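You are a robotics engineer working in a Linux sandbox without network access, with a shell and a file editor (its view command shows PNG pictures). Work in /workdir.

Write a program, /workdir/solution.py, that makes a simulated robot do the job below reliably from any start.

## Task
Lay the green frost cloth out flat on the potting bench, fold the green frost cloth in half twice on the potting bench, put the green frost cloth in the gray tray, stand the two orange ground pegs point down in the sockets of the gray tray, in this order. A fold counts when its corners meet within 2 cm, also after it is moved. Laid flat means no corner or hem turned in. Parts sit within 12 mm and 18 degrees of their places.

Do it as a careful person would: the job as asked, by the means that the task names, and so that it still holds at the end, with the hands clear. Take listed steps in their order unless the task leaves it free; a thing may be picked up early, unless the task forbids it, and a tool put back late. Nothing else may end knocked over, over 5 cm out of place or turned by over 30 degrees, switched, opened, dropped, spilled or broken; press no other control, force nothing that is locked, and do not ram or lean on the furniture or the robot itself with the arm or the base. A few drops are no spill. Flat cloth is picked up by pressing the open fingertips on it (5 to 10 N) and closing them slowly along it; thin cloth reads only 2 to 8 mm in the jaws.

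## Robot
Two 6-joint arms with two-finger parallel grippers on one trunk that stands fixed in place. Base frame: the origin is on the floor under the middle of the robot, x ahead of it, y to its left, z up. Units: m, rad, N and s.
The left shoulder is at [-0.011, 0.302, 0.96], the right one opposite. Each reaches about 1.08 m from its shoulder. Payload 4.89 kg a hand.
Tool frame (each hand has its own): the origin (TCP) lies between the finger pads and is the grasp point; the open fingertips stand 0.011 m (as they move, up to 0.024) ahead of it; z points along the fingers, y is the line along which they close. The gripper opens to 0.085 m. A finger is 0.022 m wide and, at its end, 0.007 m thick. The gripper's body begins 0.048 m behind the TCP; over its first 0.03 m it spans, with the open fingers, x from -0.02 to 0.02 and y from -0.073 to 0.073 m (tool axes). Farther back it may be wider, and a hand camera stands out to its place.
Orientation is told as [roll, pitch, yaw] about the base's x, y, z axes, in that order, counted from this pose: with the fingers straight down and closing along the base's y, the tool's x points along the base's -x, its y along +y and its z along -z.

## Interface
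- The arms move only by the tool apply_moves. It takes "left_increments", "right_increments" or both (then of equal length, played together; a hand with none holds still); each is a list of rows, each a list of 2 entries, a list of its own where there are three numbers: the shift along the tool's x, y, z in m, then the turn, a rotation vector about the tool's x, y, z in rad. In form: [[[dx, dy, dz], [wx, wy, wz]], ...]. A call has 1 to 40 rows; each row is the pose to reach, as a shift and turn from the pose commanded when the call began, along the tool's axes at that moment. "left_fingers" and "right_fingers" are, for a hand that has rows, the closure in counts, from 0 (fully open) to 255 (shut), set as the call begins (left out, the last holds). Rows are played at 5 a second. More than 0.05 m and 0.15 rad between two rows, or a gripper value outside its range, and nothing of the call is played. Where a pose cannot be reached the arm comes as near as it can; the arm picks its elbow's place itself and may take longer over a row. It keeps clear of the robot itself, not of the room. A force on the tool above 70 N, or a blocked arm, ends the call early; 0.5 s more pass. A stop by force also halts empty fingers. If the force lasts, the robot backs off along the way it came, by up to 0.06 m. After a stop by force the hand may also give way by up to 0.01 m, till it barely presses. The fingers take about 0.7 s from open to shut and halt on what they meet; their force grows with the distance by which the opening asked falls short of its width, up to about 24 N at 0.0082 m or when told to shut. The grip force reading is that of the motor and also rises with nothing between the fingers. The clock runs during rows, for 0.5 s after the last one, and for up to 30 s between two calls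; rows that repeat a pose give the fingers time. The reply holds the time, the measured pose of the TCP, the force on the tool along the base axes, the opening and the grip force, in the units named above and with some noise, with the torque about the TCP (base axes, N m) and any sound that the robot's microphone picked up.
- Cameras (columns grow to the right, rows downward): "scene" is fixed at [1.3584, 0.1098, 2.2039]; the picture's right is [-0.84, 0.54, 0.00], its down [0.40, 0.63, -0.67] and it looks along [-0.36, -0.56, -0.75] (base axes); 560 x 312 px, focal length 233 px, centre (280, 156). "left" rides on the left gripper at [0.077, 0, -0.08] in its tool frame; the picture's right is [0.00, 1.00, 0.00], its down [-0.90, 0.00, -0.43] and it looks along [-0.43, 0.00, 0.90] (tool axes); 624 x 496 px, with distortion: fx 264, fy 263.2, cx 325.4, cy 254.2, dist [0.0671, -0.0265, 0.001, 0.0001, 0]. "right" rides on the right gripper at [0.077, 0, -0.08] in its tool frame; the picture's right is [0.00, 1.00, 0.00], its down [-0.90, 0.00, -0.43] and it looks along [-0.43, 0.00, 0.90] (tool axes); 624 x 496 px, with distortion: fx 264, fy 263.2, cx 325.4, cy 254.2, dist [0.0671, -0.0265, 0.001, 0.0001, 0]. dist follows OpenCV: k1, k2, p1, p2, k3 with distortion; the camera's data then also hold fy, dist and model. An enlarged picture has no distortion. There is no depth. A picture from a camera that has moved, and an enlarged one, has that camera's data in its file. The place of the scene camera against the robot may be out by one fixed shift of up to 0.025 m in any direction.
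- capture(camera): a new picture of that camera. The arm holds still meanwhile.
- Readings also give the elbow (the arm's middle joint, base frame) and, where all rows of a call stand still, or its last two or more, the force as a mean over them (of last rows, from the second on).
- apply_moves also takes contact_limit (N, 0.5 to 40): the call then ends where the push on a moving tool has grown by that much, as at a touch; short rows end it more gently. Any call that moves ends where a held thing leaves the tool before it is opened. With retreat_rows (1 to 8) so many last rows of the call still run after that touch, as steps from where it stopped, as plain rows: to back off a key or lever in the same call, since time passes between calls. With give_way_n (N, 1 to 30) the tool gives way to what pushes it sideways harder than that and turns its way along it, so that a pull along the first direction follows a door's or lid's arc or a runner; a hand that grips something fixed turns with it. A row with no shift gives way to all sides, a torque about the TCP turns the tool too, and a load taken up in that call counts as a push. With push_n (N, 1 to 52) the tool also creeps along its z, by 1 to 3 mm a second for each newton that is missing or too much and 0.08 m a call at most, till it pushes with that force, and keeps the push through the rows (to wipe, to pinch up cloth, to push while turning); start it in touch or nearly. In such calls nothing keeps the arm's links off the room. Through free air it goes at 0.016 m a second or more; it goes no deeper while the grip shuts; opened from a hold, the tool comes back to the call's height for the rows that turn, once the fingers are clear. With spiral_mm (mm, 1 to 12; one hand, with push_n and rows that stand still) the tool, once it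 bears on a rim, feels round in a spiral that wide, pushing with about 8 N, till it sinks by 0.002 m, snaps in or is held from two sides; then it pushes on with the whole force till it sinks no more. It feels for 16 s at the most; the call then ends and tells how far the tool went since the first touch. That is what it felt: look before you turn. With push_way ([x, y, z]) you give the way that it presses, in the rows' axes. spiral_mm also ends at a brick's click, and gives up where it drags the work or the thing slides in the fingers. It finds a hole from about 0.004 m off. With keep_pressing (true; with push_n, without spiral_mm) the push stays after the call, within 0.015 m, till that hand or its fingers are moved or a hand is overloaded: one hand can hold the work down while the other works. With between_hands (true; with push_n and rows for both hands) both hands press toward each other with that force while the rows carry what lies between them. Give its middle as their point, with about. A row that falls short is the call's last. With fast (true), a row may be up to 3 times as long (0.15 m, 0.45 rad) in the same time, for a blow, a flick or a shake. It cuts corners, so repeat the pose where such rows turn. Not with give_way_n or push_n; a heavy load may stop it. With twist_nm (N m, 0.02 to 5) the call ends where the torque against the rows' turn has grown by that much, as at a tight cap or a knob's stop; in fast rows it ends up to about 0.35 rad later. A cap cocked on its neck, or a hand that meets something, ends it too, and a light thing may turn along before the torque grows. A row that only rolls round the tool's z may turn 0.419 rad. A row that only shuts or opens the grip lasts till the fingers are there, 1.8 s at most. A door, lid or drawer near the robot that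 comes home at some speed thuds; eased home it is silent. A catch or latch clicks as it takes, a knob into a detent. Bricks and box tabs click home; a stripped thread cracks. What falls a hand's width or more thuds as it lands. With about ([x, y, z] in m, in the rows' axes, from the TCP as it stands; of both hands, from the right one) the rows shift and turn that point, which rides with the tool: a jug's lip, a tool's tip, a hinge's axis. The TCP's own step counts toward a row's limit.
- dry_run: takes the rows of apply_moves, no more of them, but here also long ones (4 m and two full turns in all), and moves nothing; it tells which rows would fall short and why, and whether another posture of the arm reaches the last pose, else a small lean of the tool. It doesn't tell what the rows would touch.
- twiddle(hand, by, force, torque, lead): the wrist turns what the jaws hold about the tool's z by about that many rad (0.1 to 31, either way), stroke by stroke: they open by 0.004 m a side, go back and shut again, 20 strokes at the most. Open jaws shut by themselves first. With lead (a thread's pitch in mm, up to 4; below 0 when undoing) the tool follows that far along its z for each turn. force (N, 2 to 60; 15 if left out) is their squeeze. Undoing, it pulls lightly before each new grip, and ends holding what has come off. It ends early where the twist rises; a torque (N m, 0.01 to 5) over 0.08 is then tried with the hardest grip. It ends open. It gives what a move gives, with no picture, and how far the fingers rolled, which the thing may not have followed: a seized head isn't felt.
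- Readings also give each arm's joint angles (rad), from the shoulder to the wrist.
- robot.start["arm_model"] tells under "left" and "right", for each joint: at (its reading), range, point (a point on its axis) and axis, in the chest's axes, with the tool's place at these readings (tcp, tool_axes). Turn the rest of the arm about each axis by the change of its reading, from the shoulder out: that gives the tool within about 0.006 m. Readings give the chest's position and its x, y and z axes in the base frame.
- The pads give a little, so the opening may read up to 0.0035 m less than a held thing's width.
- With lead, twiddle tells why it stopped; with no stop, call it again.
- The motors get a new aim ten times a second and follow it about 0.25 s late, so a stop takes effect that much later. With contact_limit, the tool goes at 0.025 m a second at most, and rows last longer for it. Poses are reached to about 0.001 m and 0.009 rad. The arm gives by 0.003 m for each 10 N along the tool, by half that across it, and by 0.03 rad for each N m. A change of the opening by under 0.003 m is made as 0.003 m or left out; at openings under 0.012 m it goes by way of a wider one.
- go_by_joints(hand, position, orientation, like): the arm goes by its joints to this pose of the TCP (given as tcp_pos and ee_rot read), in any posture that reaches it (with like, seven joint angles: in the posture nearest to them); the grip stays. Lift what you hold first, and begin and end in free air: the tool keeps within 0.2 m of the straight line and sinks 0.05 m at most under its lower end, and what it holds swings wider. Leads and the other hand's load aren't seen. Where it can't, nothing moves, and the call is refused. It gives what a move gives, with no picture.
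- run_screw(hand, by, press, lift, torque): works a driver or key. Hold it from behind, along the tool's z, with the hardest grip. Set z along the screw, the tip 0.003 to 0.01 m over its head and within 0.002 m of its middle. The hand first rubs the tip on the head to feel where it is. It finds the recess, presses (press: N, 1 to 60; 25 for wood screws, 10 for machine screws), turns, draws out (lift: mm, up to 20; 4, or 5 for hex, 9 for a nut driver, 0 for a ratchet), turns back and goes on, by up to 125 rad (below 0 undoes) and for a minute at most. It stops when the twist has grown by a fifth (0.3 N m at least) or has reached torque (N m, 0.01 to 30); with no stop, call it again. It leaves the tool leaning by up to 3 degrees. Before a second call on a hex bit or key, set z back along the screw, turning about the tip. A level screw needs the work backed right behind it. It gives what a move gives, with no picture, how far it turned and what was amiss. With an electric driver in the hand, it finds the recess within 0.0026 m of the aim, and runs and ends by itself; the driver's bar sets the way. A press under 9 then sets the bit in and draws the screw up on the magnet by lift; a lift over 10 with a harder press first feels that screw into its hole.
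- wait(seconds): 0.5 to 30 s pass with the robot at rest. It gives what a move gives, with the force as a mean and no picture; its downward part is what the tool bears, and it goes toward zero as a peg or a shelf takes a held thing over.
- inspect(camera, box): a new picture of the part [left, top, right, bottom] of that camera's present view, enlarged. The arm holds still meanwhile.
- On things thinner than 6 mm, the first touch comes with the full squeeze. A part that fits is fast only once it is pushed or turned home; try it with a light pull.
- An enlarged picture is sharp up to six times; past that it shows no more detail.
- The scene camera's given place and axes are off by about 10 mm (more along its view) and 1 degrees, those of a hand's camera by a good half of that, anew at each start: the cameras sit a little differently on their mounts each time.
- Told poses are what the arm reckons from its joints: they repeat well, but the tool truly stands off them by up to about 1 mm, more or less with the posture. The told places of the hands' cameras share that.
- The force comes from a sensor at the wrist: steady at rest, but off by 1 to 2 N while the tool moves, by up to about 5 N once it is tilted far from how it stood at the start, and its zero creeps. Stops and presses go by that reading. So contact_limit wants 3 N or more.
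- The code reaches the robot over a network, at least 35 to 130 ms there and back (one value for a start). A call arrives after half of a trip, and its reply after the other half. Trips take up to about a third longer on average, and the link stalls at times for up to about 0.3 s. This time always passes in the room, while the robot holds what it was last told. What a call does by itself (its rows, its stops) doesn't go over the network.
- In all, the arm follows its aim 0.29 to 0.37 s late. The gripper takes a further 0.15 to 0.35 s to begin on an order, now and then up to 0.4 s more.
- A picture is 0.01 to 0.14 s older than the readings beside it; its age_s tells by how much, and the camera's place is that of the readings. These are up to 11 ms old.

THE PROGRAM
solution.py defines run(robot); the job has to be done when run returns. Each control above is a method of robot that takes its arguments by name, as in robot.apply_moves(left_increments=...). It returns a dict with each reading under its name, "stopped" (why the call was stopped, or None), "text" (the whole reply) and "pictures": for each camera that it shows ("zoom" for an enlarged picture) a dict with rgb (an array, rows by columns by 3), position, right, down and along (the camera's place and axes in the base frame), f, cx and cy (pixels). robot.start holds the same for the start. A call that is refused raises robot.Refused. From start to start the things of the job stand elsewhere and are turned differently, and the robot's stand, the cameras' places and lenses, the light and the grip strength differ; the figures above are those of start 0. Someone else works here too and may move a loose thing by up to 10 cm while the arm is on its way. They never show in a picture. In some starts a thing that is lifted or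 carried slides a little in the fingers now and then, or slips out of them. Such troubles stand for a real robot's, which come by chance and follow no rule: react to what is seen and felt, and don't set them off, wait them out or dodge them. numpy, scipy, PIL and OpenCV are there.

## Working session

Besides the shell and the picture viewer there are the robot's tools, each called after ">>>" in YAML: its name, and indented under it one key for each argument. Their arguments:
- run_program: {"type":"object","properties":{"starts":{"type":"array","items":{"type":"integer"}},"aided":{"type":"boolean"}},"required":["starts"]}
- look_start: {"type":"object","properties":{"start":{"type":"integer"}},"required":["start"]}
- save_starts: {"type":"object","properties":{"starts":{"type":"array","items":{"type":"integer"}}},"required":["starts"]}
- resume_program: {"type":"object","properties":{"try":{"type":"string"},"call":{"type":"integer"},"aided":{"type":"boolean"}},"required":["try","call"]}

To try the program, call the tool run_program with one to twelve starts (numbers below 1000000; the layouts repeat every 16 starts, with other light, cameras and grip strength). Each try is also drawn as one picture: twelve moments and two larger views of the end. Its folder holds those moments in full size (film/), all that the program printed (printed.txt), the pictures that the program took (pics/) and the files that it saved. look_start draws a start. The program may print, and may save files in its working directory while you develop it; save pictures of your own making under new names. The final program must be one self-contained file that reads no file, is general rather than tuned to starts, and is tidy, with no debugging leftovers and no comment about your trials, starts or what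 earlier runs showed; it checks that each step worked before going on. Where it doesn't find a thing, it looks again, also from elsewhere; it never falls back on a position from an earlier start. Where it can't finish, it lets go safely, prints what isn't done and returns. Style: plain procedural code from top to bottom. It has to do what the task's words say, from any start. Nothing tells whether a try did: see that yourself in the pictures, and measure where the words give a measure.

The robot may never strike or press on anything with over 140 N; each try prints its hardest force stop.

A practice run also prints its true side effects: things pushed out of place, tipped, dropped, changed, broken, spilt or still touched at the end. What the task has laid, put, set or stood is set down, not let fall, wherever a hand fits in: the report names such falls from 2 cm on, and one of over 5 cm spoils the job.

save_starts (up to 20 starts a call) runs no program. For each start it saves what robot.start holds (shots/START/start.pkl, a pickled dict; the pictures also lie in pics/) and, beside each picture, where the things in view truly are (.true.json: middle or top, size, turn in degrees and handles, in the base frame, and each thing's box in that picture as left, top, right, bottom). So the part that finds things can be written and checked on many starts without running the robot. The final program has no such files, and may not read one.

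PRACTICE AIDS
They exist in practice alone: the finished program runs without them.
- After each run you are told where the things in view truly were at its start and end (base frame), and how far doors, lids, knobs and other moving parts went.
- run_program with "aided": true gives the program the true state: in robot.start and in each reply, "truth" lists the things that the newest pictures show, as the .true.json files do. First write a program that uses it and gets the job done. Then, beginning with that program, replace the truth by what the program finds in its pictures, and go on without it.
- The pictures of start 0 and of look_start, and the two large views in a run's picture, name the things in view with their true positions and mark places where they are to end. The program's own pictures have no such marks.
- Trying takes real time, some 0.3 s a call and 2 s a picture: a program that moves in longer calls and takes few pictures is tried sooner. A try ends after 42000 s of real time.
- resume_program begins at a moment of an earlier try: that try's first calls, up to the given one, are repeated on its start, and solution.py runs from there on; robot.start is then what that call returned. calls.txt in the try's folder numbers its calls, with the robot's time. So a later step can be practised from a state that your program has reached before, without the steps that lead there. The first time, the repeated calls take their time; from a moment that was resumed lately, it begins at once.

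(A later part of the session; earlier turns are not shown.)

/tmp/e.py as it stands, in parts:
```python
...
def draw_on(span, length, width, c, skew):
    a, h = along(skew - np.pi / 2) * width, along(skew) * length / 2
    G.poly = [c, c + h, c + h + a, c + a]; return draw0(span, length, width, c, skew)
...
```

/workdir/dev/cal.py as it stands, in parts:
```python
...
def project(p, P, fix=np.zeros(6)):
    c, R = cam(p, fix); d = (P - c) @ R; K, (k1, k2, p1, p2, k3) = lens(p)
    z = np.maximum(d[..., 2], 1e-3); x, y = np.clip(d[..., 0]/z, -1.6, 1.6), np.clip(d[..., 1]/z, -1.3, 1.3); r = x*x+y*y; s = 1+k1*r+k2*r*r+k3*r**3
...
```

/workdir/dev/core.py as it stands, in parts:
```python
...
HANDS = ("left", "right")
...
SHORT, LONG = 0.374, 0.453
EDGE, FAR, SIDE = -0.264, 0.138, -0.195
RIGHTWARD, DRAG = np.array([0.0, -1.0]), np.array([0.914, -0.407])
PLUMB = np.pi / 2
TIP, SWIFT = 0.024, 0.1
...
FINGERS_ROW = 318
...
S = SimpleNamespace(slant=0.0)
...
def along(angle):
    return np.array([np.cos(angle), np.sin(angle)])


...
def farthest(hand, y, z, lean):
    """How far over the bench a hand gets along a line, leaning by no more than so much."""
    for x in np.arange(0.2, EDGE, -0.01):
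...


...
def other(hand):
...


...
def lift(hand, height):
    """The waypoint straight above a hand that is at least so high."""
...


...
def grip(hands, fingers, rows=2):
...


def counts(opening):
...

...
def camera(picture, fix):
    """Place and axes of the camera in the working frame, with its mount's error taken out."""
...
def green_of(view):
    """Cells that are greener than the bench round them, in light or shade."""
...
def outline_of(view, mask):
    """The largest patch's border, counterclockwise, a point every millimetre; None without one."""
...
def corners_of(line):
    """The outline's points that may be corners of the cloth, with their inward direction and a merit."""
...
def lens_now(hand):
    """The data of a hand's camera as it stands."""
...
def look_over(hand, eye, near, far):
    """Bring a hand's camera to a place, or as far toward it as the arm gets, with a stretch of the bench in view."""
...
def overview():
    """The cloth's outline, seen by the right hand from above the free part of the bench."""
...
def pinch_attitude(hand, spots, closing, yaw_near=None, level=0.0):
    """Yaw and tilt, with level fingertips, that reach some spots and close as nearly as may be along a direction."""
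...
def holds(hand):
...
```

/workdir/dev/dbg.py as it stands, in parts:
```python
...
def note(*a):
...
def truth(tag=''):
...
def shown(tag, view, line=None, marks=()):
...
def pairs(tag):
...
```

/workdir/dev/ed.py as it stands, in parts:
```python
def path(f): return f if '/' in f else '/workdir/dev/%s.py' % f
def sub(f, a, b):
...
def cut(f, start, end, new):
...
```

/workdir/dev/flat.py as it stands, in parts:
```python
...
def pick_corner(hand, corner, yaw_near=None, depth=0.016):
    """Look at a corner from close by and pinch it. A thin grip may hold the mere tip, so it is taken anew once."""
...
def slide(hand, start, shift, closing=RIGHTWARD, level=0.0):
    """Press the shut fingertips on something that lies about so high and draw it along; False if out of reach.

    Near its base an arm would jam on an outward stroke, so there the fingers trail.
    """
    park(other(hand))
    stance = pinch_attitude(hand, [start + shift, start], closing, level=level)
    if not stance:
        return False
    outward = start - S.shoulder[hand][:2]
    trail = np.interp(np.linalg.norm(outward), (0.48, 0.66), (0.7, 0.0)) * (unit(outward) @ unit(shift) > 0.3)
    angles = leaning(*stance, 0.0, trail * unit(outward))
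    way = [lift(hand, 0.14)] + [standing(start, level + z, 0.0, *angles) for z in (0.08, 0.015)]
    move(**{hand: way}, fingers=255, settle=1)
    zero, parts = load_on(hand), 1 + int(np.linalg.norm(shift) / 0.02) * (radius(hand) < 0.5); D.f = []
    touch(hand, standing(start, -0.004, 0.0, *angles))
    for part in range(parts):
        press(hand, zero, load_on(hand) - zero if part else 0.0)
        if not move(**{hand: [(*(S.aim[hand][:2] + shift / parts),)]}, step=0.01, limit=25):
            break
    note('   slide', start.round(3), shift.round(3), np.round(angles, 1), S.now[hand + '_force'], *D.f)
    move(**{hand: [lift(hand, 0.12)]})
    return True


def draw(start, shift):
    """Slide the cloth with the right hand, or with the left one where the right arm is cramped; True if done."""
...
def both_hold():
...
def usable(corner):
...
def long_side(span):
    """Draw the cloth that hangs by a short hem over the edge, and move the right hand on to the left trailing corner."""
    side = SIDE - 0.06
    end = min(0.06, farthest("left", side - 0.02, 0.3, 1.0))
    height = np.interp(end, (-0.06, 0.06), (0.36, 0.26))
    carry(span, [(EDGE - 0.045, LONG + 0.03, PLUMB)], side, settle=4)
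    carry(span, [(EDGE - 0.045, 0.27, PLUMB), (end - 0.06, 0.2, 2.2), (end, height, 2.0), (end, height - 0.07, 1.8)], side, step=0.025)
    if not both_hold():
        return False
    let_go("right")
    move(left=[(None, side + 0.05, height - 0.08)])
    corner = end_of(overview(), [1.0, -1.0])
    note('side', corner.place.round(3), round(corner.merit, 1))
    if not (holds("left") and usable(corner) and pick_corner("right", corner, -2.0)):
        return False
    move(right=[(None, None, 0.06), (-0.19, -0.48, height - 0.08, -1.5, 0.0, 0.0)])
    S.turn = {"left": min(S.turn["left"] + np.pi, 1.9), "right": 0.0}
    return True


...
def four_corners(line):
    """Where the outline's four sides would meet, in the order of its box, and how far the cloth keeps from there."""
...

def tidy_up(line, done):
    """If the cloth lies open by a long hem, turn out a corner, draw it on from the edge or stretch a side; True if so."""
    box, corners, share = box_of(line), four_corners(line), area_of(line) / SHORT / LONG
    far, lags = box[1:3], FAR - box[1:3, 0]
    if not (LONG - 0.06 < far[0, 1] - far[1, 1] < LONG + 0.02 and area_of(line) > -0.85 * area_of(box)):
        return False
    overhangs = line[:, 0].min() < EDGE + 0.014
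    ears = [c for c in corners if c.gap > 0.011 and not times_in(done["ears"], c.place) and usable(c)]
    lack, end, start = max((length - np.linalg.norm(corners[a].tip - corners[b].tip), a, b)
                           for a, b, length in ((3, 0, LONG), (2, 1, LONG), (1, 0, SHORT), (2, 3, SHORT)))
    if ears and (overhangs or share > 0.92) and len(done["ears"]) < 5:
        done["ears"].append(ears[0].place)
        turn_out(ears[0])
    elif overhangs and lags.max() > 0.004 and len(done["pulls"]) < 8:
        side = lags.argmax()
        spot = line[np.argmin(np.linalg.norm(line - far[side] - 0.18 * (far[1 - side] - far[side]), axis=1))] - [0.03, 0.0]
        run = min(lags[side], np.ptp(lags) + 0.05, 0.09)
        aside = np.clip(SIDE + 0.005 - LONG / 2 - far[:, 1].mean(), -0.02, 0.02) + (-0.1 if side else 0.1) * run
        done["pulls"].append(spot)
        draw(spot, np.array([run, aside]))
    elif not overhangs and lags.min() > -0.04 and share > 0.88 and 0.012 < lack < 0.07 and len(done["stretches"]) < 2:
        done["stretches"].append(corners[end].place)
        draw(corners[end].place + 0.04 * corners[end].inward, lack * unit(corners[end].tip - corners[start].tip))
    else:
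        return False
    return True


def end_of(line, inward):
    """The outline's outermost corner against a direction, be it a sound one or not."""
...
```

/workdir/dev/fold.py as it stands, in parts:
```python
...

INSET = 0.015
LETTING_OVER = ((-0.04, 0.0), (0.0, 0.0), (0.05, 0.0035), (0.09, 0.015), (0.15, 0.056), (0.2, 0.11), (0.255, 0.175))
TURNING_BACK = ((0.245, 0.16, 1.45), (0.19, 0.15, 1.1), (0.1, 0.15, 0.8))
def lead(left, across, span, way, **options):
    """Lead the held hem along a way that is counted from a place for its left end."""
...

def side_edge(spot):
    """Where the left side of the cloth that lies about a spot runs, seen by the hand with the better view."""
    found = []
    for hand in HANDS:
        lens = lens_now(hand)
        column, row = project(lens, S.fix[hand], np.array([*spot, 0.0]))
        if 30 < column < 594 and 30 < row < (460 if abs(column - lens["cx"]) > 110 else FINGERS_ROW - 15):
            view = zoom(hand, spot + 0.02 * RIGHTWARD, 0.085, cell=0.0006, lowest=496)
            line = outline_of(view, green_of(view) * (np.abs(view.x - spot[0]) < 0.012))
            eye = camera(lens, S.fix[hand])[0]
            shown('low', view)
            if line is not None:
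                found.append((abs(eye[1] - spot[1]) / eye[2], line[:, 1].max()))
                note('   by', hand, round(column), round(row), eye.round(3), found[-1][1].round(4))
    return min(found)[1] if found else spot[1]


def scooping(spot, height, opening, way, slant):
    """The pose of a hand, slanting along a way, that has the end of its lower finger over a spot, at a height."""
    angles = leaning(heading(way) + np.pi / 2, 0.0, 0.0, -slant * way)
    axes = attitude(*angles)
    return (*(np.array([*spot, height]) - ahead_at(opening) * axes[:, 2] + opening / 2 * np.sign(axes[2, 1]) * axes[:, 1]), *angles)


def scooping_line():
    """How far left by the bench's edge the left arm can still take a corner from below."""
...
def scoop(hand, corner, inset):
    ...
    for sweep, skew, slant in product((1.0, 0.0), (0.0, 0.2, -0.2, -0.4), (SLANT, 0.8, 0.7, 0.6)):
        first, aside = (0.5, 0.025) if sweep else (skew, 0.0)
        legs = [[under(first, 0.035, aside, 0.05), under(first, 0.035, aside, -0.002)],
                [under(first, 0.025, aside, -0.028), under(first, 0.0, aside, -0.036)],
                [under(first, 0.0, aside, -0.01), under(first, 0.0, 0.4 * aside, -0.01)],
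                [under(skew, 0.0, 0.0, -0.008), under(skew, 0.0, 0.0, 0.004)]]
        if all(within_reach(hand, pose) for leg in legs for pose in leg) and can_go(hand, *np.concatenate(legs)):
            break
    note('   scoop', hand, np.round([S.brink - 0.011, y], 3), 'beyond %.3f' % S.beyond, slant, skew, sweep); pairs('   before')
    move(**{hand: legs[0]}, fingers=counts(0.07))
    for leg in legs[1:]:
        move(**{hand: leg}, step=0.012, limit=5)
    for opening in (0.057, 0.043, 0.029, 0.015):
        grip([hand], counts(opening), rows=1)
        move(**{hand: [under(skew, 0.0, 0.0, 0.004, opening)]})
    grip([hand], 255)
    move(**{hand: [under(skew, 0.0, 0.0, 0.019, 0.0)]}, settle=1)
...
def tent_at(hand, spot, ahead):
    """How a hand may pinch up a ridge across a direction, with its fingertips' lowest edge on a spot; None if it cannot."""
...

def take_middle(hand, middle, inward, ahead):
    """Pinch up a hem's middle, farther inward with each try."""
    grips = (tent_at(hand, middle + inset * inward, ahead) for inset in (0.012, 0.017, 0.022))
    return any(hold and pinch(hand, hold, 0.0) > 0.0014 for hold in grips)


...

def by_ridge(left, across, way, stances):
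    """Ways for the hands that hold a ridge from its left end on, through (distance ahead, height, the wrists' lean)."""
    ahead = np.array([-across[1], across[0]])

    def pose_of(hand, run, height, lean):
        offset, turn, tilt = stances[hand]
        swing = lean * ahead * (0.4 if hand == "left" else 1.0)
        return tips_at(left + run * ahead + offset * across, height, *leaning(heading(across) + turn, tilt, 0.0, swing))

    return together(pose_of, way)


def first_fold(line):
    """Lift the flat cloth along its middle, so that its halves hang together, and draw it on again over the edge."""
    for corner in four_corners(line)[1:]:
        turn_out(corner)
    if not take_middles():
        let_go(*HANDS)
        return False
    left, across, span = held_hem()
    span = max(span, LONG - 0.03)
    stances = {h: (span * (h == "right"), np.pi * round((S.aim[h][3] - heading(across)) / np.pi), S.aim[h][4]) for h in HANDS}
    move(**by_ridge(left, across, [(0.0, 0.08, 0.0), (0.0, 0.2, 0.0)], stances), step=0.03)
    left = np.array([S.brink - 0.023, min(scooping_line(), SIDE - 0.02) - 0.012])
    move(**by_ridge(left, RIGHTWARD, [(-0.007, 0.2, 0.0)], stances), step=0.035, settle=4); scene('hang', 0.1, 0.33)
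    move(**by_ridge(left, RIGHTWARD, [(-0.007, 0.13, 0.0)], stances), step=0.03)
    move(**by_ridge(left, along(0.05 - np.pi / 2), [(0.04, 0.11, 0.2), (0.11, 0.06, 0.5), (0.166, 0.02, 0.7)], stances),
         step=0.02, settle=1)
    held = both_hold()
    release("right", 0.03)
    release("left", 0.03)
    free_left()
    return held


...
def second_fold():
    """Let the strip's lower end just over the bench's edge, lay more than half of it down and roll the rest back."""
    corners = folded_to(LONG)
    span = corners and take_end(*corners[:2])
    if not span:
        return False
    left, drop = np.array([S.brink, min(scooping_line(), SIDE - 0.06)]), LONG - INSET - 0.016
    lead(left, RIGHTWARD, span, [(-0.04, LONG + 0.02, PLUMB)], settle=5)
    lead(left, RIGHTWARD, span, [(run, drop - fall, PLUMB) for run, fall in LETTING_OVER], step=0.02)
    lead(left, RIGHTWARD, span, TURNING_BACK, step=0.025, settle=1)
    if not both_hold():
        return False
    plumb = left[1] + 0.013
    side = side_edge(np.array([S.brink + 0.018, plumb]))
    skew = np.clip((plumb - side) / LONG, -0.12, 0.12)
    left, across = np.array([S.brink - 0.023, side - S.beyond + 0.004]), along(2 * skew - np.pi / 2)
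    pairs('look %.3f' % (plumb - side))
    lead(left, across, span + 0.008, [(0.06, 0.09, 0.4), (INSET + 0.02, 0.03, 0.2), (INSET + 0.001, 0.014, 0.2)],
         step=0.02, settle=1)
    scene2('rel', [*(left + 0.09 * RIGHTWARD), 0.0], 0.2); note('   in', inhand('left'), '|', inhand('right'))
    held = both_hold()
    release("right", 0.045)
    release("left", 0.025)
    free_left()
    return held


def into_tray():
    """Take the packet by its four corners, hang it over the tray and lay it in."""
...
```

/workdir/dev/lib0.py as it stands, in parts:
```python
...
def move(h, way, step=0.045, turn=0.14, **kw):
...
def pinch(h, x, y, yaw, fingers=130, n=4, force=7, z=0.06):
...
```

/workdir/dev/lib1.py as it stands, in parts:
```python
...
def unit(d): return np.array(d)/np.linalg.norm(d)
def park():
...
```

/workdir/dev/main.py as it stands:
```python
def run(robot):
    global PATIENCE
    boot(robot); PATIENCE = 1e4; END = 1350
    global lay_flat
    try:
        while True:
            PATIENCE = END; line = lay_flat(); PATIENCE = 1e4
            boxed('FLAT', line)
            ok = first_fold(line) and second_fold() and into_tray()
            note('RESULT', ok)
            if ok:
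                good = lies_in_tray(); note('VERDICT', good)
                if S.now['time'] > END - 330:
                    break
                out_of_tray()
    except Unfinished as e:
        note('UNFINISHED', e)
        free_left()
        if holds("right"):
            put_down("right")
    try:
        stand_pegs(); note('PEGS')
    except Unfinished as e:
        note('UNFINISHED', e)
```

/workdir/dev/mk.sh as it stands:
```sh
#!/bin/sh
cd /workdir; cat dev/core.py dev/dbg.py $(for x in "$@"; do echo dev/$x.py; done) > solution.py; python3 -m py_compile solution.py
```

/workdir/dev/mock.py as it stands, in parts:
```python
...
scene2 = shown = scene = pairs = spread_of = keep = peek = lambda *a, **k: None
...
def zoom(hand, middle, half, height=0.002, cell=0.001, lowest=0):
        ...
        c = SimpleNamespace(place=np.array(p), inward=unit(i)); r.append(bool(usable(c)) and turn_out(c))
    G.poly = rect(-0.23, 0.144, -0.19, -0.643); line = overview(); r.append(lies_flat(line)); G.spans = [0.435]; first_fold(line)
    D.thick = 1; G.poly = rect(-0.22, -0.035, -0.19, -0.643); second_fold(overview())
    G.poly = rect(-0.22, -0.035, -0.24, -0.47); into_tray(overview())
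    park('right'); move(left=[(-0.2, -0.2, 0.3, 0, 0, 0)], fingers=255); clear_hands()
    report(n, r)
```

View /workdir/dev/m.png

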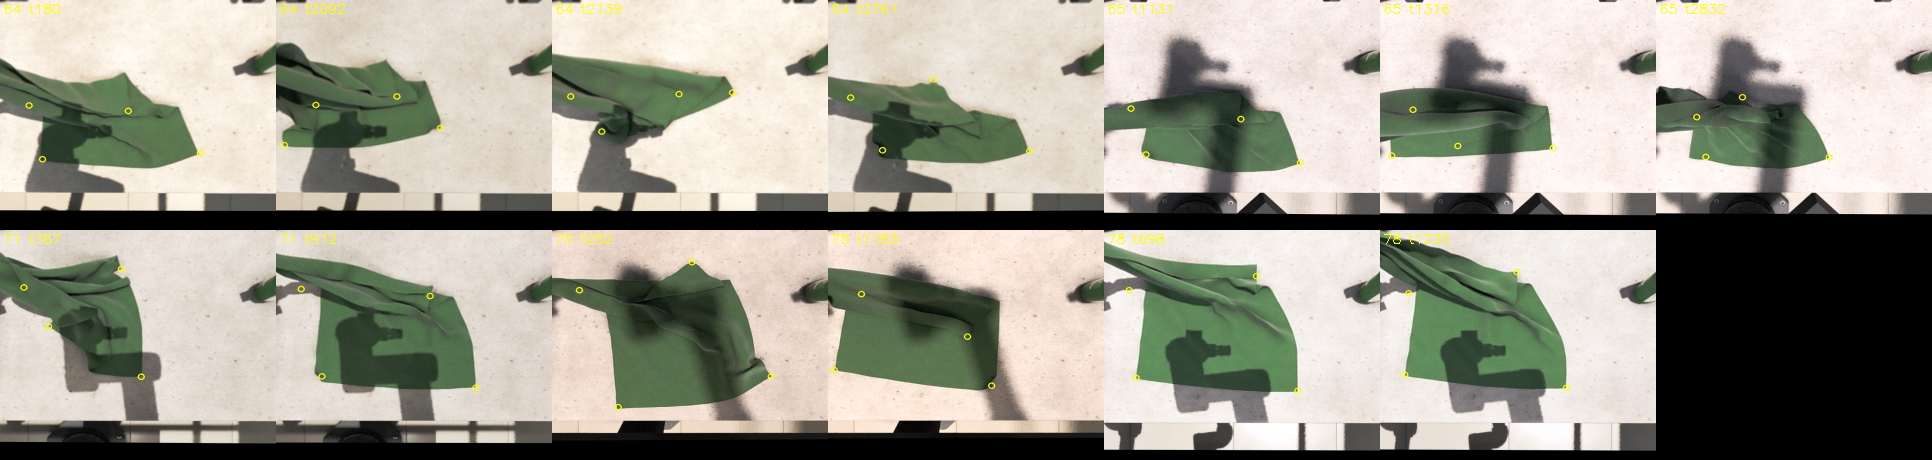

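```bash
cd /workdir; for f in core flat fold; do cp dev/$f.py dev/${f}_108.py; done; cat dev/ed.py; python3 - <<'EOF'
import sys; sys.path.insert(0, 'dev')
from ed import *
sub('flat', '''    corner = end_of(overview(), [1.0, -1.0])
    note('side', corner.place.round(3), round(corner.merit, 1))
    if not (holds("left") and usable(corner) and pick_corner("right", corner, -2.0)):
''', '''    line = overview()
    alike = sorted((c for c in corners_of(line) if c.inward @ [1.0, -1.0] > 1.1), key=lambda c: c.place[0])
    corner = next(filter(usable, [end_of(line, [1.0, -1.0])] + alike), None)
    note('side', corner and corner.place.round(3), corner and round(corner.merit, 1))
    if not (holds("left") and corner and pick_corner("right", corner, -2.0)):
''')
sub('flat', '''        side = lags.argmax()
        spot = line[np.argmin(np.linalg.norm(line - far[side] - 0.18 * (far[1 - side] - far[side]), axis=1))] - [0.03, 0.0]
        run = min(lags[side], np.ptp(lags) + 0.05, 0.09)
        aside = np.clip(SIDE + 0.005 - LONG / 2 - far[:, 1].mean(), -0.02, 0.02) + (-0.1 if side else 0.1) * run
        done["pulls"].append(spot)
        draw(spot, np.array([run, aside]))
''', '''        done["pulls"].append(far)
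        draw_on(line, far)
''')
sub('flat', '''def tidy_up(line, done):''', '''def draw_on(line, far):
    """Draw the cloth on from the edge by its far hem, as near as may be to the corner that lags."""
    lags = FAR - far[:, 0]
    side = lags.argmax()
    for share in (0.18, 0.4, 0.6, 0.82):
        spot = line[np.argmin(np.linalg.norm(line - far[side] - share * (far[1 - side] - far[side]), axis=1))] - [0.03, 0.0]
        run = min(np.interp(share, (0.18, 0.82), (lags.max(), lags.min())), np.ptp(lags) + 0.05, 0.09)
        aside = np.clip(SIDE + 0.005 - LONG / 2 - far[:, 1].mean(), -0.02, 0.02) + (-0.1 if side else 0.1) * run
        if run <= 0 or draw(spot, np.array([run, aside])):
            return


def tidy_up(line, done):''')
sub('flat', '''    park(other(hand))
    stance = pinch_attitude(hand, [start + shift, start], closing, level=level)''', '''    if not holds(other(hand)):
        park(other(hand))
    stance = pinch_attitude(hand, [start + shift, start], closing, level=level)''')
cut('fold', 'def side_edge(spot):', 'def scooping(', '''def lower_end(spot):
    """Where the left side of the strip that lies about a spot runs, and how far its end juts over the bench's edge.

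    Each is taken from the hand that looks down on it more steeply.
    """
    sides, ends = [(np.inf, spot[1])], [(np.inf, OVERHANG)]
    for hand in HANDS:
        lens = lens_now(hand)
        column, row = project(lens, S.fix[hand], np.array([*spot, 0.0]))
        if 30 < column < 594 and 30 < row < (460 if abs(column - lens["cx"]) > 110 else FINGERS_ROW - 15):
            view = zoom(hand, spot + 0.03 * RIGHTWARD, 0.085, cell=0.0006, lowest=496)
            line = outline_of(view, green_of(view) * (view.x < spot[0] + 0.016))
            eye = camera(lens, S.fix[hand])[0]
            shown('low', view)
            if line is None:
                ends.append((1.0, -0.02))
            elif line[:, 0].max() > spot[0]:
                side, slants = line[line[:, 0] > spot[0] - 0.012, 1].max(), np.abs(eye[:2] - spot) / eye[2]
                sides.append((slants[1], side))
                ends.append((slants[0], S.brink - line[np.abs(line[:, 1] - side + 0.045) < 0.012, 0].min(initial=spot[0])))
                note('   by', hand, eye.round(3), side.round(4), ends[-1][1].round(4))
    return min(sides)[1], min(ends)[1]


''')
sub('fold', 'INSET = 0.015\n', 'INSET, OVERHANG = 0.015, 0.023\n')
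sub('fold', '''    note('   scoop', hand,''', '''    S.inset = inset - 0.012 * skew
    note('   scoop', hand,''')
cut('fold', 'def take_middle(hand', 'def by_ridge(', '''def middle_of(hand, line):
    """The middle of the short hem on a hand's side, measured from its far corner, and the ways inward and ahead there."""
    way = 1 if hand == "left" else -1
    far = four_corners(line)[1 if hand == "left" else 2].tip
    hem = np.roll(line, -np.linalg.norm(line - far, axis=1).argmin(), 0)[::way][:260]
    middle = hem[np.abs(np.linalg.norm(hem - far, axis=1) - SHORT / 2).argmin()]
    ahead = unit(far - middle)
    return middle, way * np.array([ahead[1], -ahead[0]]), ahead


def take_middle(hand, middle, inward, ahead):
    """Pinch up a hem's middle, farther inward with each try."""
    for inset in (0.012, 0.017, 0.022):
        hold = tent_at(hand, middle + inset * inward, ahead)
        if hold and pinch(hand, hold, 0.0) > 0.0012:
            return True
        grip([hand], counts(0.04))
    return False


def take_middles():
    """Pinch up the middles of the two short hems, drawing the left one nearer first if that arm falls short."""
    park("left")
    line = overview()
    if not take_middle("right", *middle_of("right", line)):
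        return False
    for _ in range(7):
        middle, inward, ahead = middle_of("left", line)
        nearer = next((run for run in np.arange(0, 0.3, 0.01) if tent_at("left", middle + 0.012 * inward - [run, 0.0], ahead)), 0.3)
        if nearer == 0:
            return take_middle("left", middle, inward, ahead)
        for y in middle[1] - np.array([0.1, 0.06]):
            start = np.array([max(line[np.abs(line[:, 1] - y) < 0.01, 0].min(initial=0.0) + 0.025, S.brink + 0.065), y])
            if slide("left", start, np.array([max(-nearer - 0.018, S.brink + 0.015 - start[0]), 0.0])):
                break
        look_over("left", (-0.1, -0.24, 0.4), -0.28, 0.18)
        view = zoom("left", (-0.05, -0.3), 0.25)
        line = outline_of(view, green_of(view)); shown('hem', view); truth('hem')
        if line is None or len(line) < 600:
            break
    return False


''')
cut('fold', '    left, drop = np.array([S.brink, min(scooping_line()', "    scene2('rel'", '''    left, drop = np.array([S.brink, min(scooping_line(), SIDE - 0.06)]), LONG - S.inset - 0.018
    plumb = left[1] + 0.013
    for again in range(4):
        lead(left, RIGHTWARD, span, [(0.12, 0.3, 1.3)] * bool(again) + [(-0.04, LONG + 0.02, PLUMB)], settle=5)
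        lead(left, RIGHTWARD, span, [(run, drop - fall, PLUMB) for run, fall in LETTING_OVER], step=0.02)
        lead(left, RIGHTWARD, span, TURNING_BACK, step=0.025, settle=1)
        if not both_hold():
            return False
        side, juts = lower_end(np.array([S.brink + 0.018, plumb]))
        pairs('look %.3f juts %.3f' % (plumb - side, juts))
        if juts > 0.0115:
            break
        drop -= min(0.7 * (0.018 - juts), 0.015)
    skew = np.clip((plumb - side) / LONG, -0.12, 0.12)
    left, across = np.array([S.brink - OVERHANG, side - S.beyond + 0.004]), along(2 * skew - np.pi / 2)
    lead(left, across, span + 0.008, [(0.06, 0.09, 0.4), (S.inset + 0.02, 0.03, 0.2), (S.inset + 0.001, 0.014, 0.2)],
         step=0.02, settle=1)
''')
sub('fold', 'left = np.array([S.brink - 0.023, min(', 'left = np.array([S.brink - OVERHANG, min(')
EOF
python3 dev/clean.py; cat dev/mock3.py; sed -n 1,200p dev/mock.py | cut -c1-170 | head -90
```

```text
def path(f): return f if '/' in f else '/workdir/dev/%s.py' % f
def sub(f, a, b):
    s = open(path(f)).read(); assert s.count(a) == 1, (f, s.count(a), a[:60]); open(path(f), 'w').write(s.replace(a, b))
def cut(f, start, end, new):
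    s = open(path(f)).read(); i = s.index(start); j = s.index(end, i) if end else len(s); open(path(f), 'w').write(s[:i] + new + s[j:])
unused: []
1689 lines; longest 142
exec(open('/workdir/dev/mock.py').read().split("if __name__")[0])
import re
for n in map(int, sys.argv[1:]):
    begin(n); r = []; D.thick = 0
    note = lambda *a: r.append(max(HANDS, key=lambda h: -S.aim[h][2])[0] + str(a[1].round(2))) if re.search('no stance|slide', str(a[0])) else None
    G.poly = rect(-0.2, -0.05, -0.3, -0.55); r.append(pick_corner('right', corners_of(overview())[0]))
    G.poly = [(-0.235, -0.25), (-0.19, -0.35), (-0.1, -0.35), (-0.12, -0.23)]; G.pulls = 4; r.append(take_tail())
    S.turn = {h: np.pi/2 for h in HANDS}; G.spans = [0.55, 0.43]
    G.polys = [[(-0.264, -0.21), (-0.264, -0.73), (0.0, -0.53), (-0.04, -0.47), (0.0, -0.42)]]; r.append(spread(PLUMB, 0.6)); free_left()
    G.poly = rect(-0.22, 0.1, -0.19, -0.64); take_hem(near_hem(overview())); G.spans = [0.435]; r.append(spread(0.0, LONG + 0.02)); free_left()
    e = min(FAR, farthest("left", SIDE, 0.01, 0.65)); d = defaultdict(list)
    for a, b in ((min(e, 0.09), min(e, 0.09)), (0.09, 0.05), (0.07, 0.11)):
        G.poly = [(-0.29, -0.19), (-0.29, -0.64), (b, -0.64), (a, -0.19)]; r.append(tidy_up(overview(), d)); free_left()
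    for poly in ([(-0.24, -0.2), (-0.24, -0.62), (0.134, -0.643), (0.134, -0.19)], [(-0.24, -0.19), (-0.24, -0.643), (0.134, -0.62), (0.134, -0.19)], [(-0.24, -0.19), (-0.24, -0.643), (0.134, -0.643), (0.11, -0.19)], [(-0.24, -0.19), (-0.24, -0.643), (0.11, -0.643), (0.134, -0.19)]):
        G.poly = poly; r.append(tidy_up(overview(), defaultdict(list))); free_left()
    for y in (-0.16, -0.12):
        G.poly = rect(-0.22, 0.1, y, y - 0.45); line = overview(); r.append(('off', draw_off_board(line, near_hem(line)[0]))); free_left()
    report(n, re.sub(r' +', ' ', str(r)))
import sys, inspect, time
exec(open('/workdir/dev/kin.py').read().split("def skeleton")[0])
for f in 'flat fold pegs'.split(): exec(open('/workdir/dev/%s.py' % f).read())
scene2 = shown = scene = pairs = spread_of = keep = peek = lambda *a, **k: None
look = lambda *a: None
near = inhand = lambda h: ''
D = SimpleNamespace(truth=None, f=[])
G = SimpleNamespace(poly=None, pose={}, spans=[], bad={}, polys=[])
def setnow():
    for h in HANDS:
        p, a = G.pose[h]
        S.now[h+'_tcp_pos'] = S.origin + S.axes @ p; S.now[h+'_ee_rot'] = Rotation.from_matrix(S.axes @ a @ DOWN).as_euler('xyz')
def flag(kind, v):
    st = [f.function for f in inspect.stack(0)[2:8] if f.function not in ('move', 'act', 'check', 'carry', '<module>', 'flag', 'rise', 'grip')][:2]
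    k = (kind, '<'.join(st))
    if v > 0 and v > G.bad.get(k, (0,))[0]: G.bad[k] = (round(float(v), 3), [G.pose[h][0].round(2).tolist() for h in HANDS])
def check():
    sk = {h: skeleton(h, *G.pose[h]) for h in HANDS}
    flag('arms', 0.18 - cdist(*sk.values()).min())
    for h in HANDS:
        p, a = G.pose[h]; flag('strain ' + h, strain(h, p, a)[0] - 0.003)
        b = arm_span(h, p, a)[1]; side = np.array([*along(b+np.pi/2), 0]); ax = unit(np.cross(a[:, 2], side))
        flag('j5 ' + h, abs(a[:, 2] @ side) - 0.97)
        j6 = np.arctan2(a[:, 1] @ ax, a[:, 1] @ np.cross(ax, a[:, 2]))
        flag('j6 ' + h, abs(j6) - 2.95)
        body = np.vstack([sk[h][20:70], [p - t*a[:, 2] for t in (0.05, 0.1, 0.15)], p + a @ [0.077, 0, -0.08]])
        flag('bottle ' + h, 0.1 - cdist(body, [[0.056, -0.785, z] for z in (0.05, 0.1, 0.15, 0.19)]).min())
        flag('spout ' + h, 0.08 - cdist(body, [[0.23, -0.76, 0.26], [0.3, -0.7, 0.2]]).min())
        w = S.now[h + '_opening']
        hull = np.array([p + a @ [x, y, z] for z, rx, ry in ((-0.048, 0.02, 0.032 + w / 2), (-0.078, 0.025, 0.032 + w / 2), (-0.11, 0.035, 0.045), (-0.15, 0.04, 0.04)) fo
        flag('tray ' + h, np.minimum(np.minimum(0.15 - np.abs(hull[:, 0]), 0.13 - np.abs(hull[:, 1])), 0.07 - hull[:, 2]).max())
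        flag('pegs ' + h, np.minimum(np.minimum(0.03 - np.abs(hull[:, 0] + 0.227), 0.125 - np.abs(hull[:, 1])), 0.045 - hull[:, 2]).max())
        flag('low ' + h, 0.034 - body[body[:, 0] > S.brink - 0.04, 2].min(initial=1))
        w = S.now[h + '_opening']; kn = [p + a @ [x, s * (0.032 + w / 2), z] for x in (-0.02, 0.02) for s in (1, -1) for z in (-0.048, -0.078)]
        for nm, pts, r in (('beam ', body, 0.05), ('beamk ', np.array(kn), 0.0)):
            B = S.origin + pts @ S.axes.T; flag(nm + h, np.minimum(0.18 + r - B[:, 0], 0.8 + r - B[:, 2])[np.abs(B[:, 1]) < 0.55 + r].max(initial=0))
        flag('knuckle ' + h, max(min(k[0] - S.brink, 0.015 - k[2]) for k in kn))
def act(name, **args):
    S.now['stopped'] = None; S.now['text'] = ''
    if name == 'apply_moves':
        start = dict(G.pose); hs = [h for h in HANDS if h+'_increments' in args]; n = len(args[hs[0]+'_increments'])
        for h in hs:
            if h+'_fingers' in args: S.now[h+'_opening'] = max(0.006 if D.__dict__.get("thick") else 0.002, 0.0853*(1-args[h+'_fingers']/255))
        for i in range(n):
            for h in hs:
                d, w = args[h+'_increments'][i]; p, a = start[h]; new = p + a @ d, a @ Rotation.from_rotvec(w).as_matrix()
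                k = 3 if args.get('fast') else 1; assert np.linalg.norm(new[0]-G.pose[h][0]) < 0.0501*k and Rotation.from_matrix(G.pose[h][1].T @ new[1]).magnitude() < 0.
                G.pose[h] = new
            check(); S.now['time'] += 0.2
            T = {h: G.pose[h][0] + TIP*G.pose[h][1][:, 2] for h in HANDS}
            if 'contact_limit' in args and ((T[hs[0]][2] < 0 and T[hs[0]][0] > S.brink + 0.002) or (len(hs) == 2 and np.linalg.norm(T['left']-T['right']) > G.spans[0])):
                S.now['stopped'] = 'touch'
                if len(hs) == 2: G.spans.pop(0)
                break
        S.now['time'] += 0.7; setnow()
    return S.now
def zoom(hand, middle, half, height=0.002, cell=0.001, lowest=0):
    ticks = np.arange(-half, half, cell); x, y = np.meshgrid(middle[0]+ticks, middle[1]+ticks)
    rgb = np.full((*x.shape, 3), 180, np.uint8); c = np.array(middle[:2]) - half
    if G.polys and half > 0.3: G.poly = G.polys.pop(0)
    if half == 0.16 and G.pulls: G.pulls -= 1; cv2.fillPoly(rgb, [((np.array(rect(-0.3, -0.15, -0.22, -0.3))-c)/cell).round().astype(np.int32)], (60, 120, 70))
    cv2.fillPoly(rgb, [((np.array(G.poly)-c)/cell).round().astype(np.int32)], (60, 120, 70))
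    return SimpleNamespace(rgb=rgb, shown=np.ones(x.shape, bool), corner=c, cell=cell, x=x, y=y)
def rect(x0, x1, y0, y1): return [(x0, y0), (x0, y1), (x1, y1), (x1, y0)]
finger_loads = lambda *a: (4.5, 4.5)
def find_tray():
    move(left=[eye_pose("left", (-0.2, 0, 0.32), 0.0, 0.0)], fingers=0); return SimpleNamespace(middle=np.zeros(2), yaw=0.0)
def begin(n):
    layout(n); G.bad = {}; S.brink = -0.28
    S.now = {'time': 0, **{h+k: v for h in HANDS for k, v in (('_opening', 0.085), ('_force', [0, 0, 4]), ('_ft_torque', [0, 0, 0]))}}
    G.pose = {h: reaching(h, np.array(parked(h))) for h in HANDS}; setnow()
    S.aim = {h: np.array(parked(h)) for h in HANDS}
    S.mount = {h: (np.array([0.077, 0, -0.08]), np.array([[0, 1, 0], [-0.9, 0, -0.43], [-0.43, 0, 0.9]]).T) for h in HANDS}
    S.lens = {h: dict(f=264, cx=325, cy=254, dist=[0.0671, -0.0265, 0.001, 0.0001, 0]) for h in HANDS}; S.fix = {h: np.zeros(6) for h in HANDS}
def report(n, *a):
    print(n, 't %.0f' % S.now['time'], *a)
    for k, v in G.bad.items(): print('    ', *k, *v)
if __name__ == '__main__':
  for n in map(int, sys.argv[1:]):
    begin(n); r = []; D.thick = 0
    G.poly = rect(-0.2, -0.05, -0.3, -0.55); r.append(pick_corner('right', corners_of(overview())[0]))
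    G.poly = [(-0.235, -0.25), (-0.19, -0.35), (-0.1, -0.35), (-0.12, -0.23)]; G.pulls = 4; r.append(take_tail())
    S.turn = {h: np.pi/2 for h in HANDS}; G.spans = [0.55, 0.34]
    G.polys = [[(-0.264, -0.21), (-0.264, -0.73), (-0.06, -0.39)]]; spread(PLUMB, 0.6); clear_hands()
    G.poly = rect(-0.22, 0.1, -0.21, -0.58); r.append(take_hem(near_hem(overview()))); sl = 0.0
    xt = min(farthest('left', SIDE-0.02, LONG, 1.6), farthest('right', SIDE, 0.0, 0.2) + 0.045, 0.1) - 0.045; r.append(round(xt, 2))
    G.spans = [0.355, 0.435]; G.polys = [rect(-0.264, xt, -0.21, -0.58)]; spread(sl, 0.4); r.append(dict(S.turn)); clear_hands()
    G.poly = rect(-0.22, 0.1, -0.19, -0.64); take_hem(near_hem(overview())); G.spans = [0.435]; spread(sl, 0.48); clear_hands()
    e = min(FAR, farthest("left", SIDE, 0.01, 0.65))
    G.poly = rect(-0.264, min(e, 0.09), -0.19, -0.64); r.append(tidy_up(overview(), []))
```

```bash
cd /workdir; cat dev/mock2.py | cut -c1-260; for l in "0 1" "9 11" "5 10" "15 14"; do (python3 dev/mock2.py $l > /tmp/m2_${l// /_}.txt 2>&1 &) ; done; python3 dev/mock3.py 1 9 > /tmp/m3.txt 2>&1; python3 dev/mock5.py 1 > /tmp/m5.txt 2>&1; sleep 20; cat /tmp/m2_*.txt /tmp/m3.txt /tmp/m5.txt | cut -c1-330
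```

```text
exec(open('/workdir/dev/mock.py').read().split("if __name__")[0])
snap = lambda h: {'rgb': 0}
oblique = boxed = dump = lambda *a, **k: None
D.v2 = 1
can_go = lambda *a: True
slide0 = slide
def slide(hand, start, shift):
    ok = slide0(hand, start, shift); r.append(('slide', ok, start.round(2).tolist(), shift.round(3).tolist()))
    if ok: G.poly = np.array(G.poly) + shift * np.array([[0.3], [1], [1], [0.3]]); G.poly[:, 0] = np.maximum(G.poly[:, 0], -0.288)
    return ok
import re
for n in map(int, sys.argv[1:]):
    begin(n); D.thick = 0; r = []
    pinch0 = globals().setdefault("pinch0", pinch); pinch = lambda h, hold, *a: (r.append((h[0], round(hold.yaw, 1), hold.tilt, hold.spot.round(2).tolist())), pinch0(h, hold, *a))[1]
    note = lambda *a: r.append(' '.join(map(str, a))) if re.search('no stance|unseen|scoop$' + '|by' * (len(sys.argv) < 4), str(a[0])) else None
    G.poly = rect(-0.235, 0.139, -0.633, -0.18); line = overview(); G.bad = {}; G.spans = [0.425]; r.append(first_fold(line))
    y = scooping_line(); G.poly = rect(S.brink - 0.023, S.brink + 0.164, y - LONG, y); G.spans = [0.16]; D.thick = 1; r.append(second_fold())
    y = min(y, -0.245); G.poly = rect(S.brink - 0.023, S.brink + 0.203, y - 0.187, y); r.append(into_tray()); G.poly = rect(-0.113, 0.113, -0.093, 0.093); r.append(lies_in_tray()); 
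    report(n, re.sub(r' +', ' ', str(r)))
Traceback (most recent call last):
  File "/workdir/dev/mock2.py", line 16, in <module>
    G.poly = rect(-0.235, 0.139, -0.633, -0.18); line = overview(); G.bad = {}; G.spans = [0.425]; r.append(first_fold(line))
                                                                                                            ~~~~~~~~~~^^^^^^
  File "<string>", line 189, in first_fold
  File "<string>", line 167, in take_middles
NameError: name 'truth' is not defined. Did you mean: 'touch'?
15 t 219 [('r', np.float64(-1.6), np.float64(0.0), [-0.05, -0.62]), ('l', np.float64(1.6), np.float64(0.0), [-0.05, -0.19]), True, ' scoop left [-0.291 -0.22 ] beyond 0.015 0.9 0.0 1.0', ('r', np.float64(-1.6), np.float64(0.0), [-0.13, -0.22]), ' by left [-0.126 -0.148 0.187] -0.2046 0.0238', ' by right [-0.188 -0.435 0.277] -0.
14 t 178 [('r', np.float64(-1.6), np.float64(0.0), [-0.05, -0.62]), ('l', np.float64(1.6), np.float64(0.0), [-0.05, -0.19]), True, ' scoop left [-0.291 -0.22 ] beyond 0.015 0.9 0.0 1.0', ('r', np.float64(-1.6), np.float64(0.0), [-0.13, -0.22]), ' by left [-0.126 -0.148 0.187] -0.2046 0.0238', ' by right [-0.188 -0.435 0.277] -0.
5 t 178 [('r', np.float64(-1.6), np.float64(0.0), [-0.05, -0.62]), ('l', np.float64(1.6), np.float64(-0.1), [-0.05, -0.2]), True, ' scoop left [-0.291 -0.22 ] beyond 0.015 0.9 0.0 1.0', ('r', np.float64(-1.6), np.float64(0.0), [-0.13, -0.22]), ' by left [-0.126 -0.148 0.187] -0.2046 0.0238', ' by right [-0.188 -0.435 0.277] -0.2
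10 t 212 [('r', np.float64(-1.6), np.float64(0.0), [-0.05, -0.62]), ('l', np.float64(1.6), np.float64(0.0), [-0.05, -0.19]), True, ' scoop left [-0.291 -0.22 ] beyond 0.015 0.9 0.0 1.0', ('r', np.float64(-1.6), np.float64(0.0), [-0.13, -0.22]), ' by left [-0.126 -0.148 0.187] -0.2046 0.0238', ' by right [-0.188 -0.435 0.277] -0.
     strain right release<first_fold 0.002 [[-0.13, -0.22, 0.04], [-0.1, -0.64, 0.04]]
Traceback (most recent call last):
  File "/workdir/dev/mock2.py", line 16, in <module>
    G.poly = rect(-0.235, 0.139, -0.633, -0.18); line = overview(); G.bad = {}; G.spans = [0.425]; r.append(first_fold(line))
                                                                                                            ~~~~~~~~~~^^^^^^
  File "<string>", line 189, in first_fold
  File "<string>", line 167, in take_middles
NameError: name 'truth' is not defined. Did you mean: 'touch'?
1 t 361 [True, True, True, True, 'r[-0.09 -0.27]', True, 'r[ 0.03 -0.56]', True, 'r[ 0.05 -0.27]', True, True, 'r[ 0.1 -0.59]', True, 'r[ 0.08 -0.22]', True, 'r[ 0.08 -0.62]', True, 'l[-0.19 -0.22]', ('off', True), 'l[-0.19 -0.22]', ('off', True)]
     strain right press<slide 0.003 [[-0.45, 0.51, 0.36], [0.09, -0.61, 0.01]]
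     arms put_down<free_left 0.004 [[-0.18, -0.24, 0.42], [-0.15, -0.8, 0.36]]
9 t 354 [True, True, True, True, 'r[-0.07 -0.27]', True, 'r[ 0.03 -0.56]', True, 'r[ 0.05 -0.27]', True, True, 'r[ 0.1 -0.59]', True, 'r[ 0.08 -0.22]', True, 'r[ 0.08 -0.62]', True, 'l[-0.19 -0.22]', ('off', True), 'l[-0.19 -0.22]', ('off', True)]
     strain right press<slide 0.003 [[-0.45, 0.41, 0.36], [0.09, -0.61, 0.01]]
1 t 356 ['span 0.387 [17), 0)] [0, 0, 4]', 'span 0.428 [-148), -90)] [0, 0, ', ('LS', True), 'span 0.550 [17), 0)] [0, 0, 4]', 'span 0.390 [-148), -90)] [0, 0, ', ('LS2', True), 'span 0.343 [88), -90)] [0, 0, 4]', 'side [-0.251 -0.199] 1.0', 'span 0.427 [33), -90)] [0, 0, 4]', ('LS3', True)]
     arms long_side<spread 0.013 [[-0.31, -0.26, 0.41], [-0.31, -0.64, 0.4]]
     arms closer_look<pick_corner 0.021 [[-0.08, -0.21, 0.28], [-0.15, -0.32, 0.24]]
```

```bash
cd /workdir; python3 - <<'EOF'
s = open('dev/mock2.py').read()
s = s.replace("D.v2 = 1\n", "D.v2 = 1\ntruth = lambda *a: r.append(('eye', camera(lens_now('left'), S.fix['left'])[0].round(2).tolist(), project(lens_now('left'), S.fix['left'], np.array([[-0.28, -0.2, 0], [0.14, -0.15, 0], [0.14, -0.3, 0]])).round().astype(int).tolist()))\n").replace("str(r)))", "str(r)).replace('np.float64', ''))")
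open('dev/mock2.py', 'w').write(s)
EOF
rm /tmp/m2_*; for l in 0 1 9 11; do python3 dev/mock2.py $l > /tmp/m2_$l.txt 2>&1 & done; wait; cat /tmp/m2_*.txt | cut -c1-900
```

```text
0 t 197 [('r', (-1.6), (0.0), [-0.05, -0.62]), ('slide', True, [-0.21, -0.28], [-0.054, 0.0]), ('eye', [-0.42, -0.24, 0.4], [[356, 74], [360, 261], [302, 261]]), ('l', (1.6), (-0.4), [-0.1, -0.2]), True, ' scoop left [-0.291 -0.22 ] beyond 0.015 0.9 0.0 1.0', ('r', (-1.6), (0.0), [-0.13, -0.22]), ' by left [-0.126 -0.148 0.187] -0.2046 0.0238', ' by right [-0.188 -0.435 0.277] -0.2046 0.0238', True, ' scoop right [-0.291 -0.265] beyond 0.015 0.9 0.0 1.0', True, np.True_]
     arms look_over<take_middles 0.001 [[-0.29, -0.25, 0.29], [-0.05, -0.62, 0.03]]
1 t 258 [('r', (-1.6), (0.0), [-0.05, -0.62]), ('slide', True, [-0.21, -0.28], [-0.054, 0.0]), ('eye', [-0.36, -0.24, 0.4], [[358, 55], [362, 271], [300, 271]]), ('slide', True, [-0.22, -0.28], [-0.05, 0.0]), ('eye', [-0.36, -0.24, 0.4], [[358, 55], [362, 271], [300, 271]]), ('slide', True, [-0.22, -0.28], [-0.038, 0.0]), ('eye', [-0.36, -0.24, 0.4], [[358, 55], [362, 271], [300, 271]]), ('l', (1.6), (-0.3), [-0.19, -0.2]), True, ' scoop left [-0.291 -0.22 ] beyond 0.015 0.9 0.0 1.0', ('r', (-1.6), (0.0), [-0.13, -0.22]), ' by left [-0.135 -0.145 0.19 ] -0.2046 0.0238', ' by right [-0.188 -0.435 0.277] -0.2046 0.0238', True, ' scoop right [-0.291 -0.265] beyond 0.015 0.9 0.0 0.0', True, np.True_]
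     strain left lead<second_fold 0.0 [[-0.05, -0.25, 0.25], [-0.02, -0.43, 0.26]]
11 t 219 [('r', (-1.6), (0.0), [-0.05, -0.62]), ('l', (1.6), (0.0), [-0.05, -0.19]), True, ' scoop left [-0.291 -0.27 ] beyond 0.015 0.8 0.0 1.0', ('r', (-1.6), (0.0), [-0.13, -0.27]), ' by left [-0.126 -0.148 0.187] -0.2544 0.0238', ' by right [-0.188 -0.435 0.277] -0.2544 0.0238', True, ' scoop left [-0.291 -0.275] beyond 0.015 0.8 0.0 1.0', True, np.True_]
     arms turn_out<first_fold 0.005 [[-0.25, -0.65, 0.06], [-0.13, -0.8, 0.36]]
     beam left scoop<take_stack 0.009 [[-0.29, -0.3, 0.01], [-0.13, -0.8, 0.36]]
     beamk left scoop<take_stack 0.009 [[-0.29, -0.29, 0.01], [-0.13, -0.8, 0.36]]
     strain left park<free_left 0.009 [[-0.18, 0.03, 0.26], [-0.26, -0.48, 0.11]]
9 t 247 [('r', (-1.6), (0.0), [-0.05, -0.62]), ('slide', True, [-0.21, -0.28], [-0.054, 0.0]), ('eye', [-0.32, -0.24, 0.4], [[359, 41], [364, 278], [299, 278]]), ('slide', True, [-0.22, -0.28], [-0.05, 0.0]), ('eye', [-0.32, -0.24, 0.4], [[359, 41], [364, 278], [299, 278]]), ('slide', True, [-0.22, -0.28], [-0.028, 0.0]), ('eye', [-0.32, -0.24, 0.4], [[359, 41], [364, 278], [299, 278]]), ('l', (1.6), (-0.1), [-0.18, -0.2]), True, ' scoop left [-0.291 -0.22 ] beyond 0.015 0.9 0.0 1.0', ('r', (-1.6), (0.0), [-0.13, -0.22]), ' by left [-0.132 -0.146 0.19 ] -0.2046 0.0238', ' by right [-0.188 -0.435 0.277] -0.2046 0.0238', True, ' scoop right [-0.291 -0.265] beyond 0.015 0.9 0.0 1.0', True, np.True_]
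     arms first_fold 0.013 [[-0.31, -0.22, 0.21], [-0.3, -0.68, 0.21]]
```

```bash
cd /workdir; python3 - <<'EOF'
import sys; sys.path.insert(0, 'dev')
from ed import *
sub('fold', '''        look_over("left", (-0.1, -0.24, 0.4), -0.28, 0.18)
        view = zoom("left", (-0.05, -0.3), 0.25)
''', '''        above = farthest("left", -0.16, 0.24, 0.45), -0.16, 0.24 + TIP, np.pi / 2, 0.0, 0.0
        move(left=[lift("left", 0.12), above], step=SWIFT, fingers=0, settle=1)
        view = zoom("left", (-0.05, -0.3), 0.25)
''')
s = open('dev/mock2.py').read().replace("[[-0.28, -0.2, 0], [0.14, -0.15, 0], [0.14, -0.3, 0]]", "[[-0.26, -0.17, 0], [-0.26, -0.3, 0], [0.11, -0.13, 0], [0.11, -0.32, 0]]").replace("r.append(second_fold())", "").replace("r.append(into_tray()); ", "")
open('dev/mock6.py', 'w').write(s)
EOF
rm /tmp/m2_*; for l in 0 1 9; do python3 dev/mock6.py $l > /tmp/m2_$l.txt 2>&1 & done; wait; cat /tmp/m2_*.txt | cut -c1-260
```

```text
Traceback (most recent call last):
  File "/workdir/dev/mock6.py", line 19, in <module>
    y = min(y, -0.245); G.poly = rect(S.brink - 0.023, S.brink + 0.203, y - 0.187, y); G.poly = rect(-0.113, 0.113, -0.093, 0.093); r.append(lies_in_tray());
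                                                                                                                                             ~~~~~~~~~~~~^^
  File "<string>", line 316, in lies_in_tray
  File "<string>", line 307, in seen_in_tray
AttributeError: 'types.SimpleNamespace' object has no attribute 'tray'
Traceback (most recent call last):
  File "/workdir/dev/mock6.py", line 19, in <module>
    y = min(y, -0.245); G.poly = rect(S.brink - 0.023, S.brink + 0.203, y - 0.187, y); G.poly = rect(-0.113, 0.113, -0.093, 0.093); r.append(lies_in_tray());
                                                                                                                                             ~~~~~~~~~~~~^^
  File "<string>", line 316, in lies_in_tray
  File "<string>", line 307, in seen_in_tray
AttributeError: 'types.SimpleNamespace' object has no attribute 'tray'
Traceback (most recent call last):
  File "/workdir/dev/mock6.py", line 19, in <module>
    y = min(y, -0.245); G.poly = rect(S.brink - 0.023, S.brink + 0.203, y - 0.187, y); G.poly = rect(-0.113, 0.113, -0.093, 0.093); r.append(lies_in_tray());
                                                                                                                                             ~~~~~~~~~~~~^^
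  File "<string>", line 316, in lies_in_tray
  File "<string>", line 307, in seen_in_tray
AttributeError: 'types.SimpleNamespace' object has no attribute 'tray'
```

```bash
cd /workdir; sed -i 's/r.append(lies_in_tray()); //' dev/mock6.py; rm /tmp/m2_*; for l in 0 1 9; do python3 dev/mock6.py $l > /tmp/m2_$l.txt 2>&1 & done; wait; cat /tmp/m2_*.txt | cut -c1-220
```

```text
0 t 76 [('r', (-1.6), (0.0), [-0.05, -0.62]), ('slide', True, [-0.21, -0.28], [-0.054, 0.0]), ('eye', [-0.11, -0.21, 0.35], [[587, 249], [622, 110], [273, 248], [273, 115]]), ('l', (1.6), (-0.4), [-0.1, -0.2]), True]
1 t 138 [('r', (-1.6), (0.0), [-0.05, -0.62]), ('slide', True, [-0.21, -0.28], [-0.054, 0.0]), ('eye', [-0.18, -0.23, 0.34], [[547, 211], [600, 53], [256, 210], [241, 68]]), ('slide', True, [-0.22, -0.28], [-0.05, 0.0]),
9 t 126 [('r', (-1.6), (0.0), [-0.05, -0.62]), ('slide', True, [-0.21, -0.28], [-0.054, 0.0]), ('eye', [-0.16, -0.24, 0.33], [[579, 203], [643, 35], [266, 203], [250, 53]]), ('slide', True, [-0.22, -0.28], [-0.05, 0.0]),
     arms first_fold 0.013 [[-0.31, -0.22, 0.21], [-0.3, -0.68, 0.21]]
```

```bash
cd /workdir; sed -i 's/farthest("left", -0.16, 0.24, 0.45)/farthest("left", -0.16, 0.24, 0.38)/' dev/fold.py; sed -i 's/END = 1350/END = 1400/' dev/main.py; dev/mk.sh flat fold pegs main; python3 dev/clean.py
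```

```text
unused: []
1690 lines; longest 142
```

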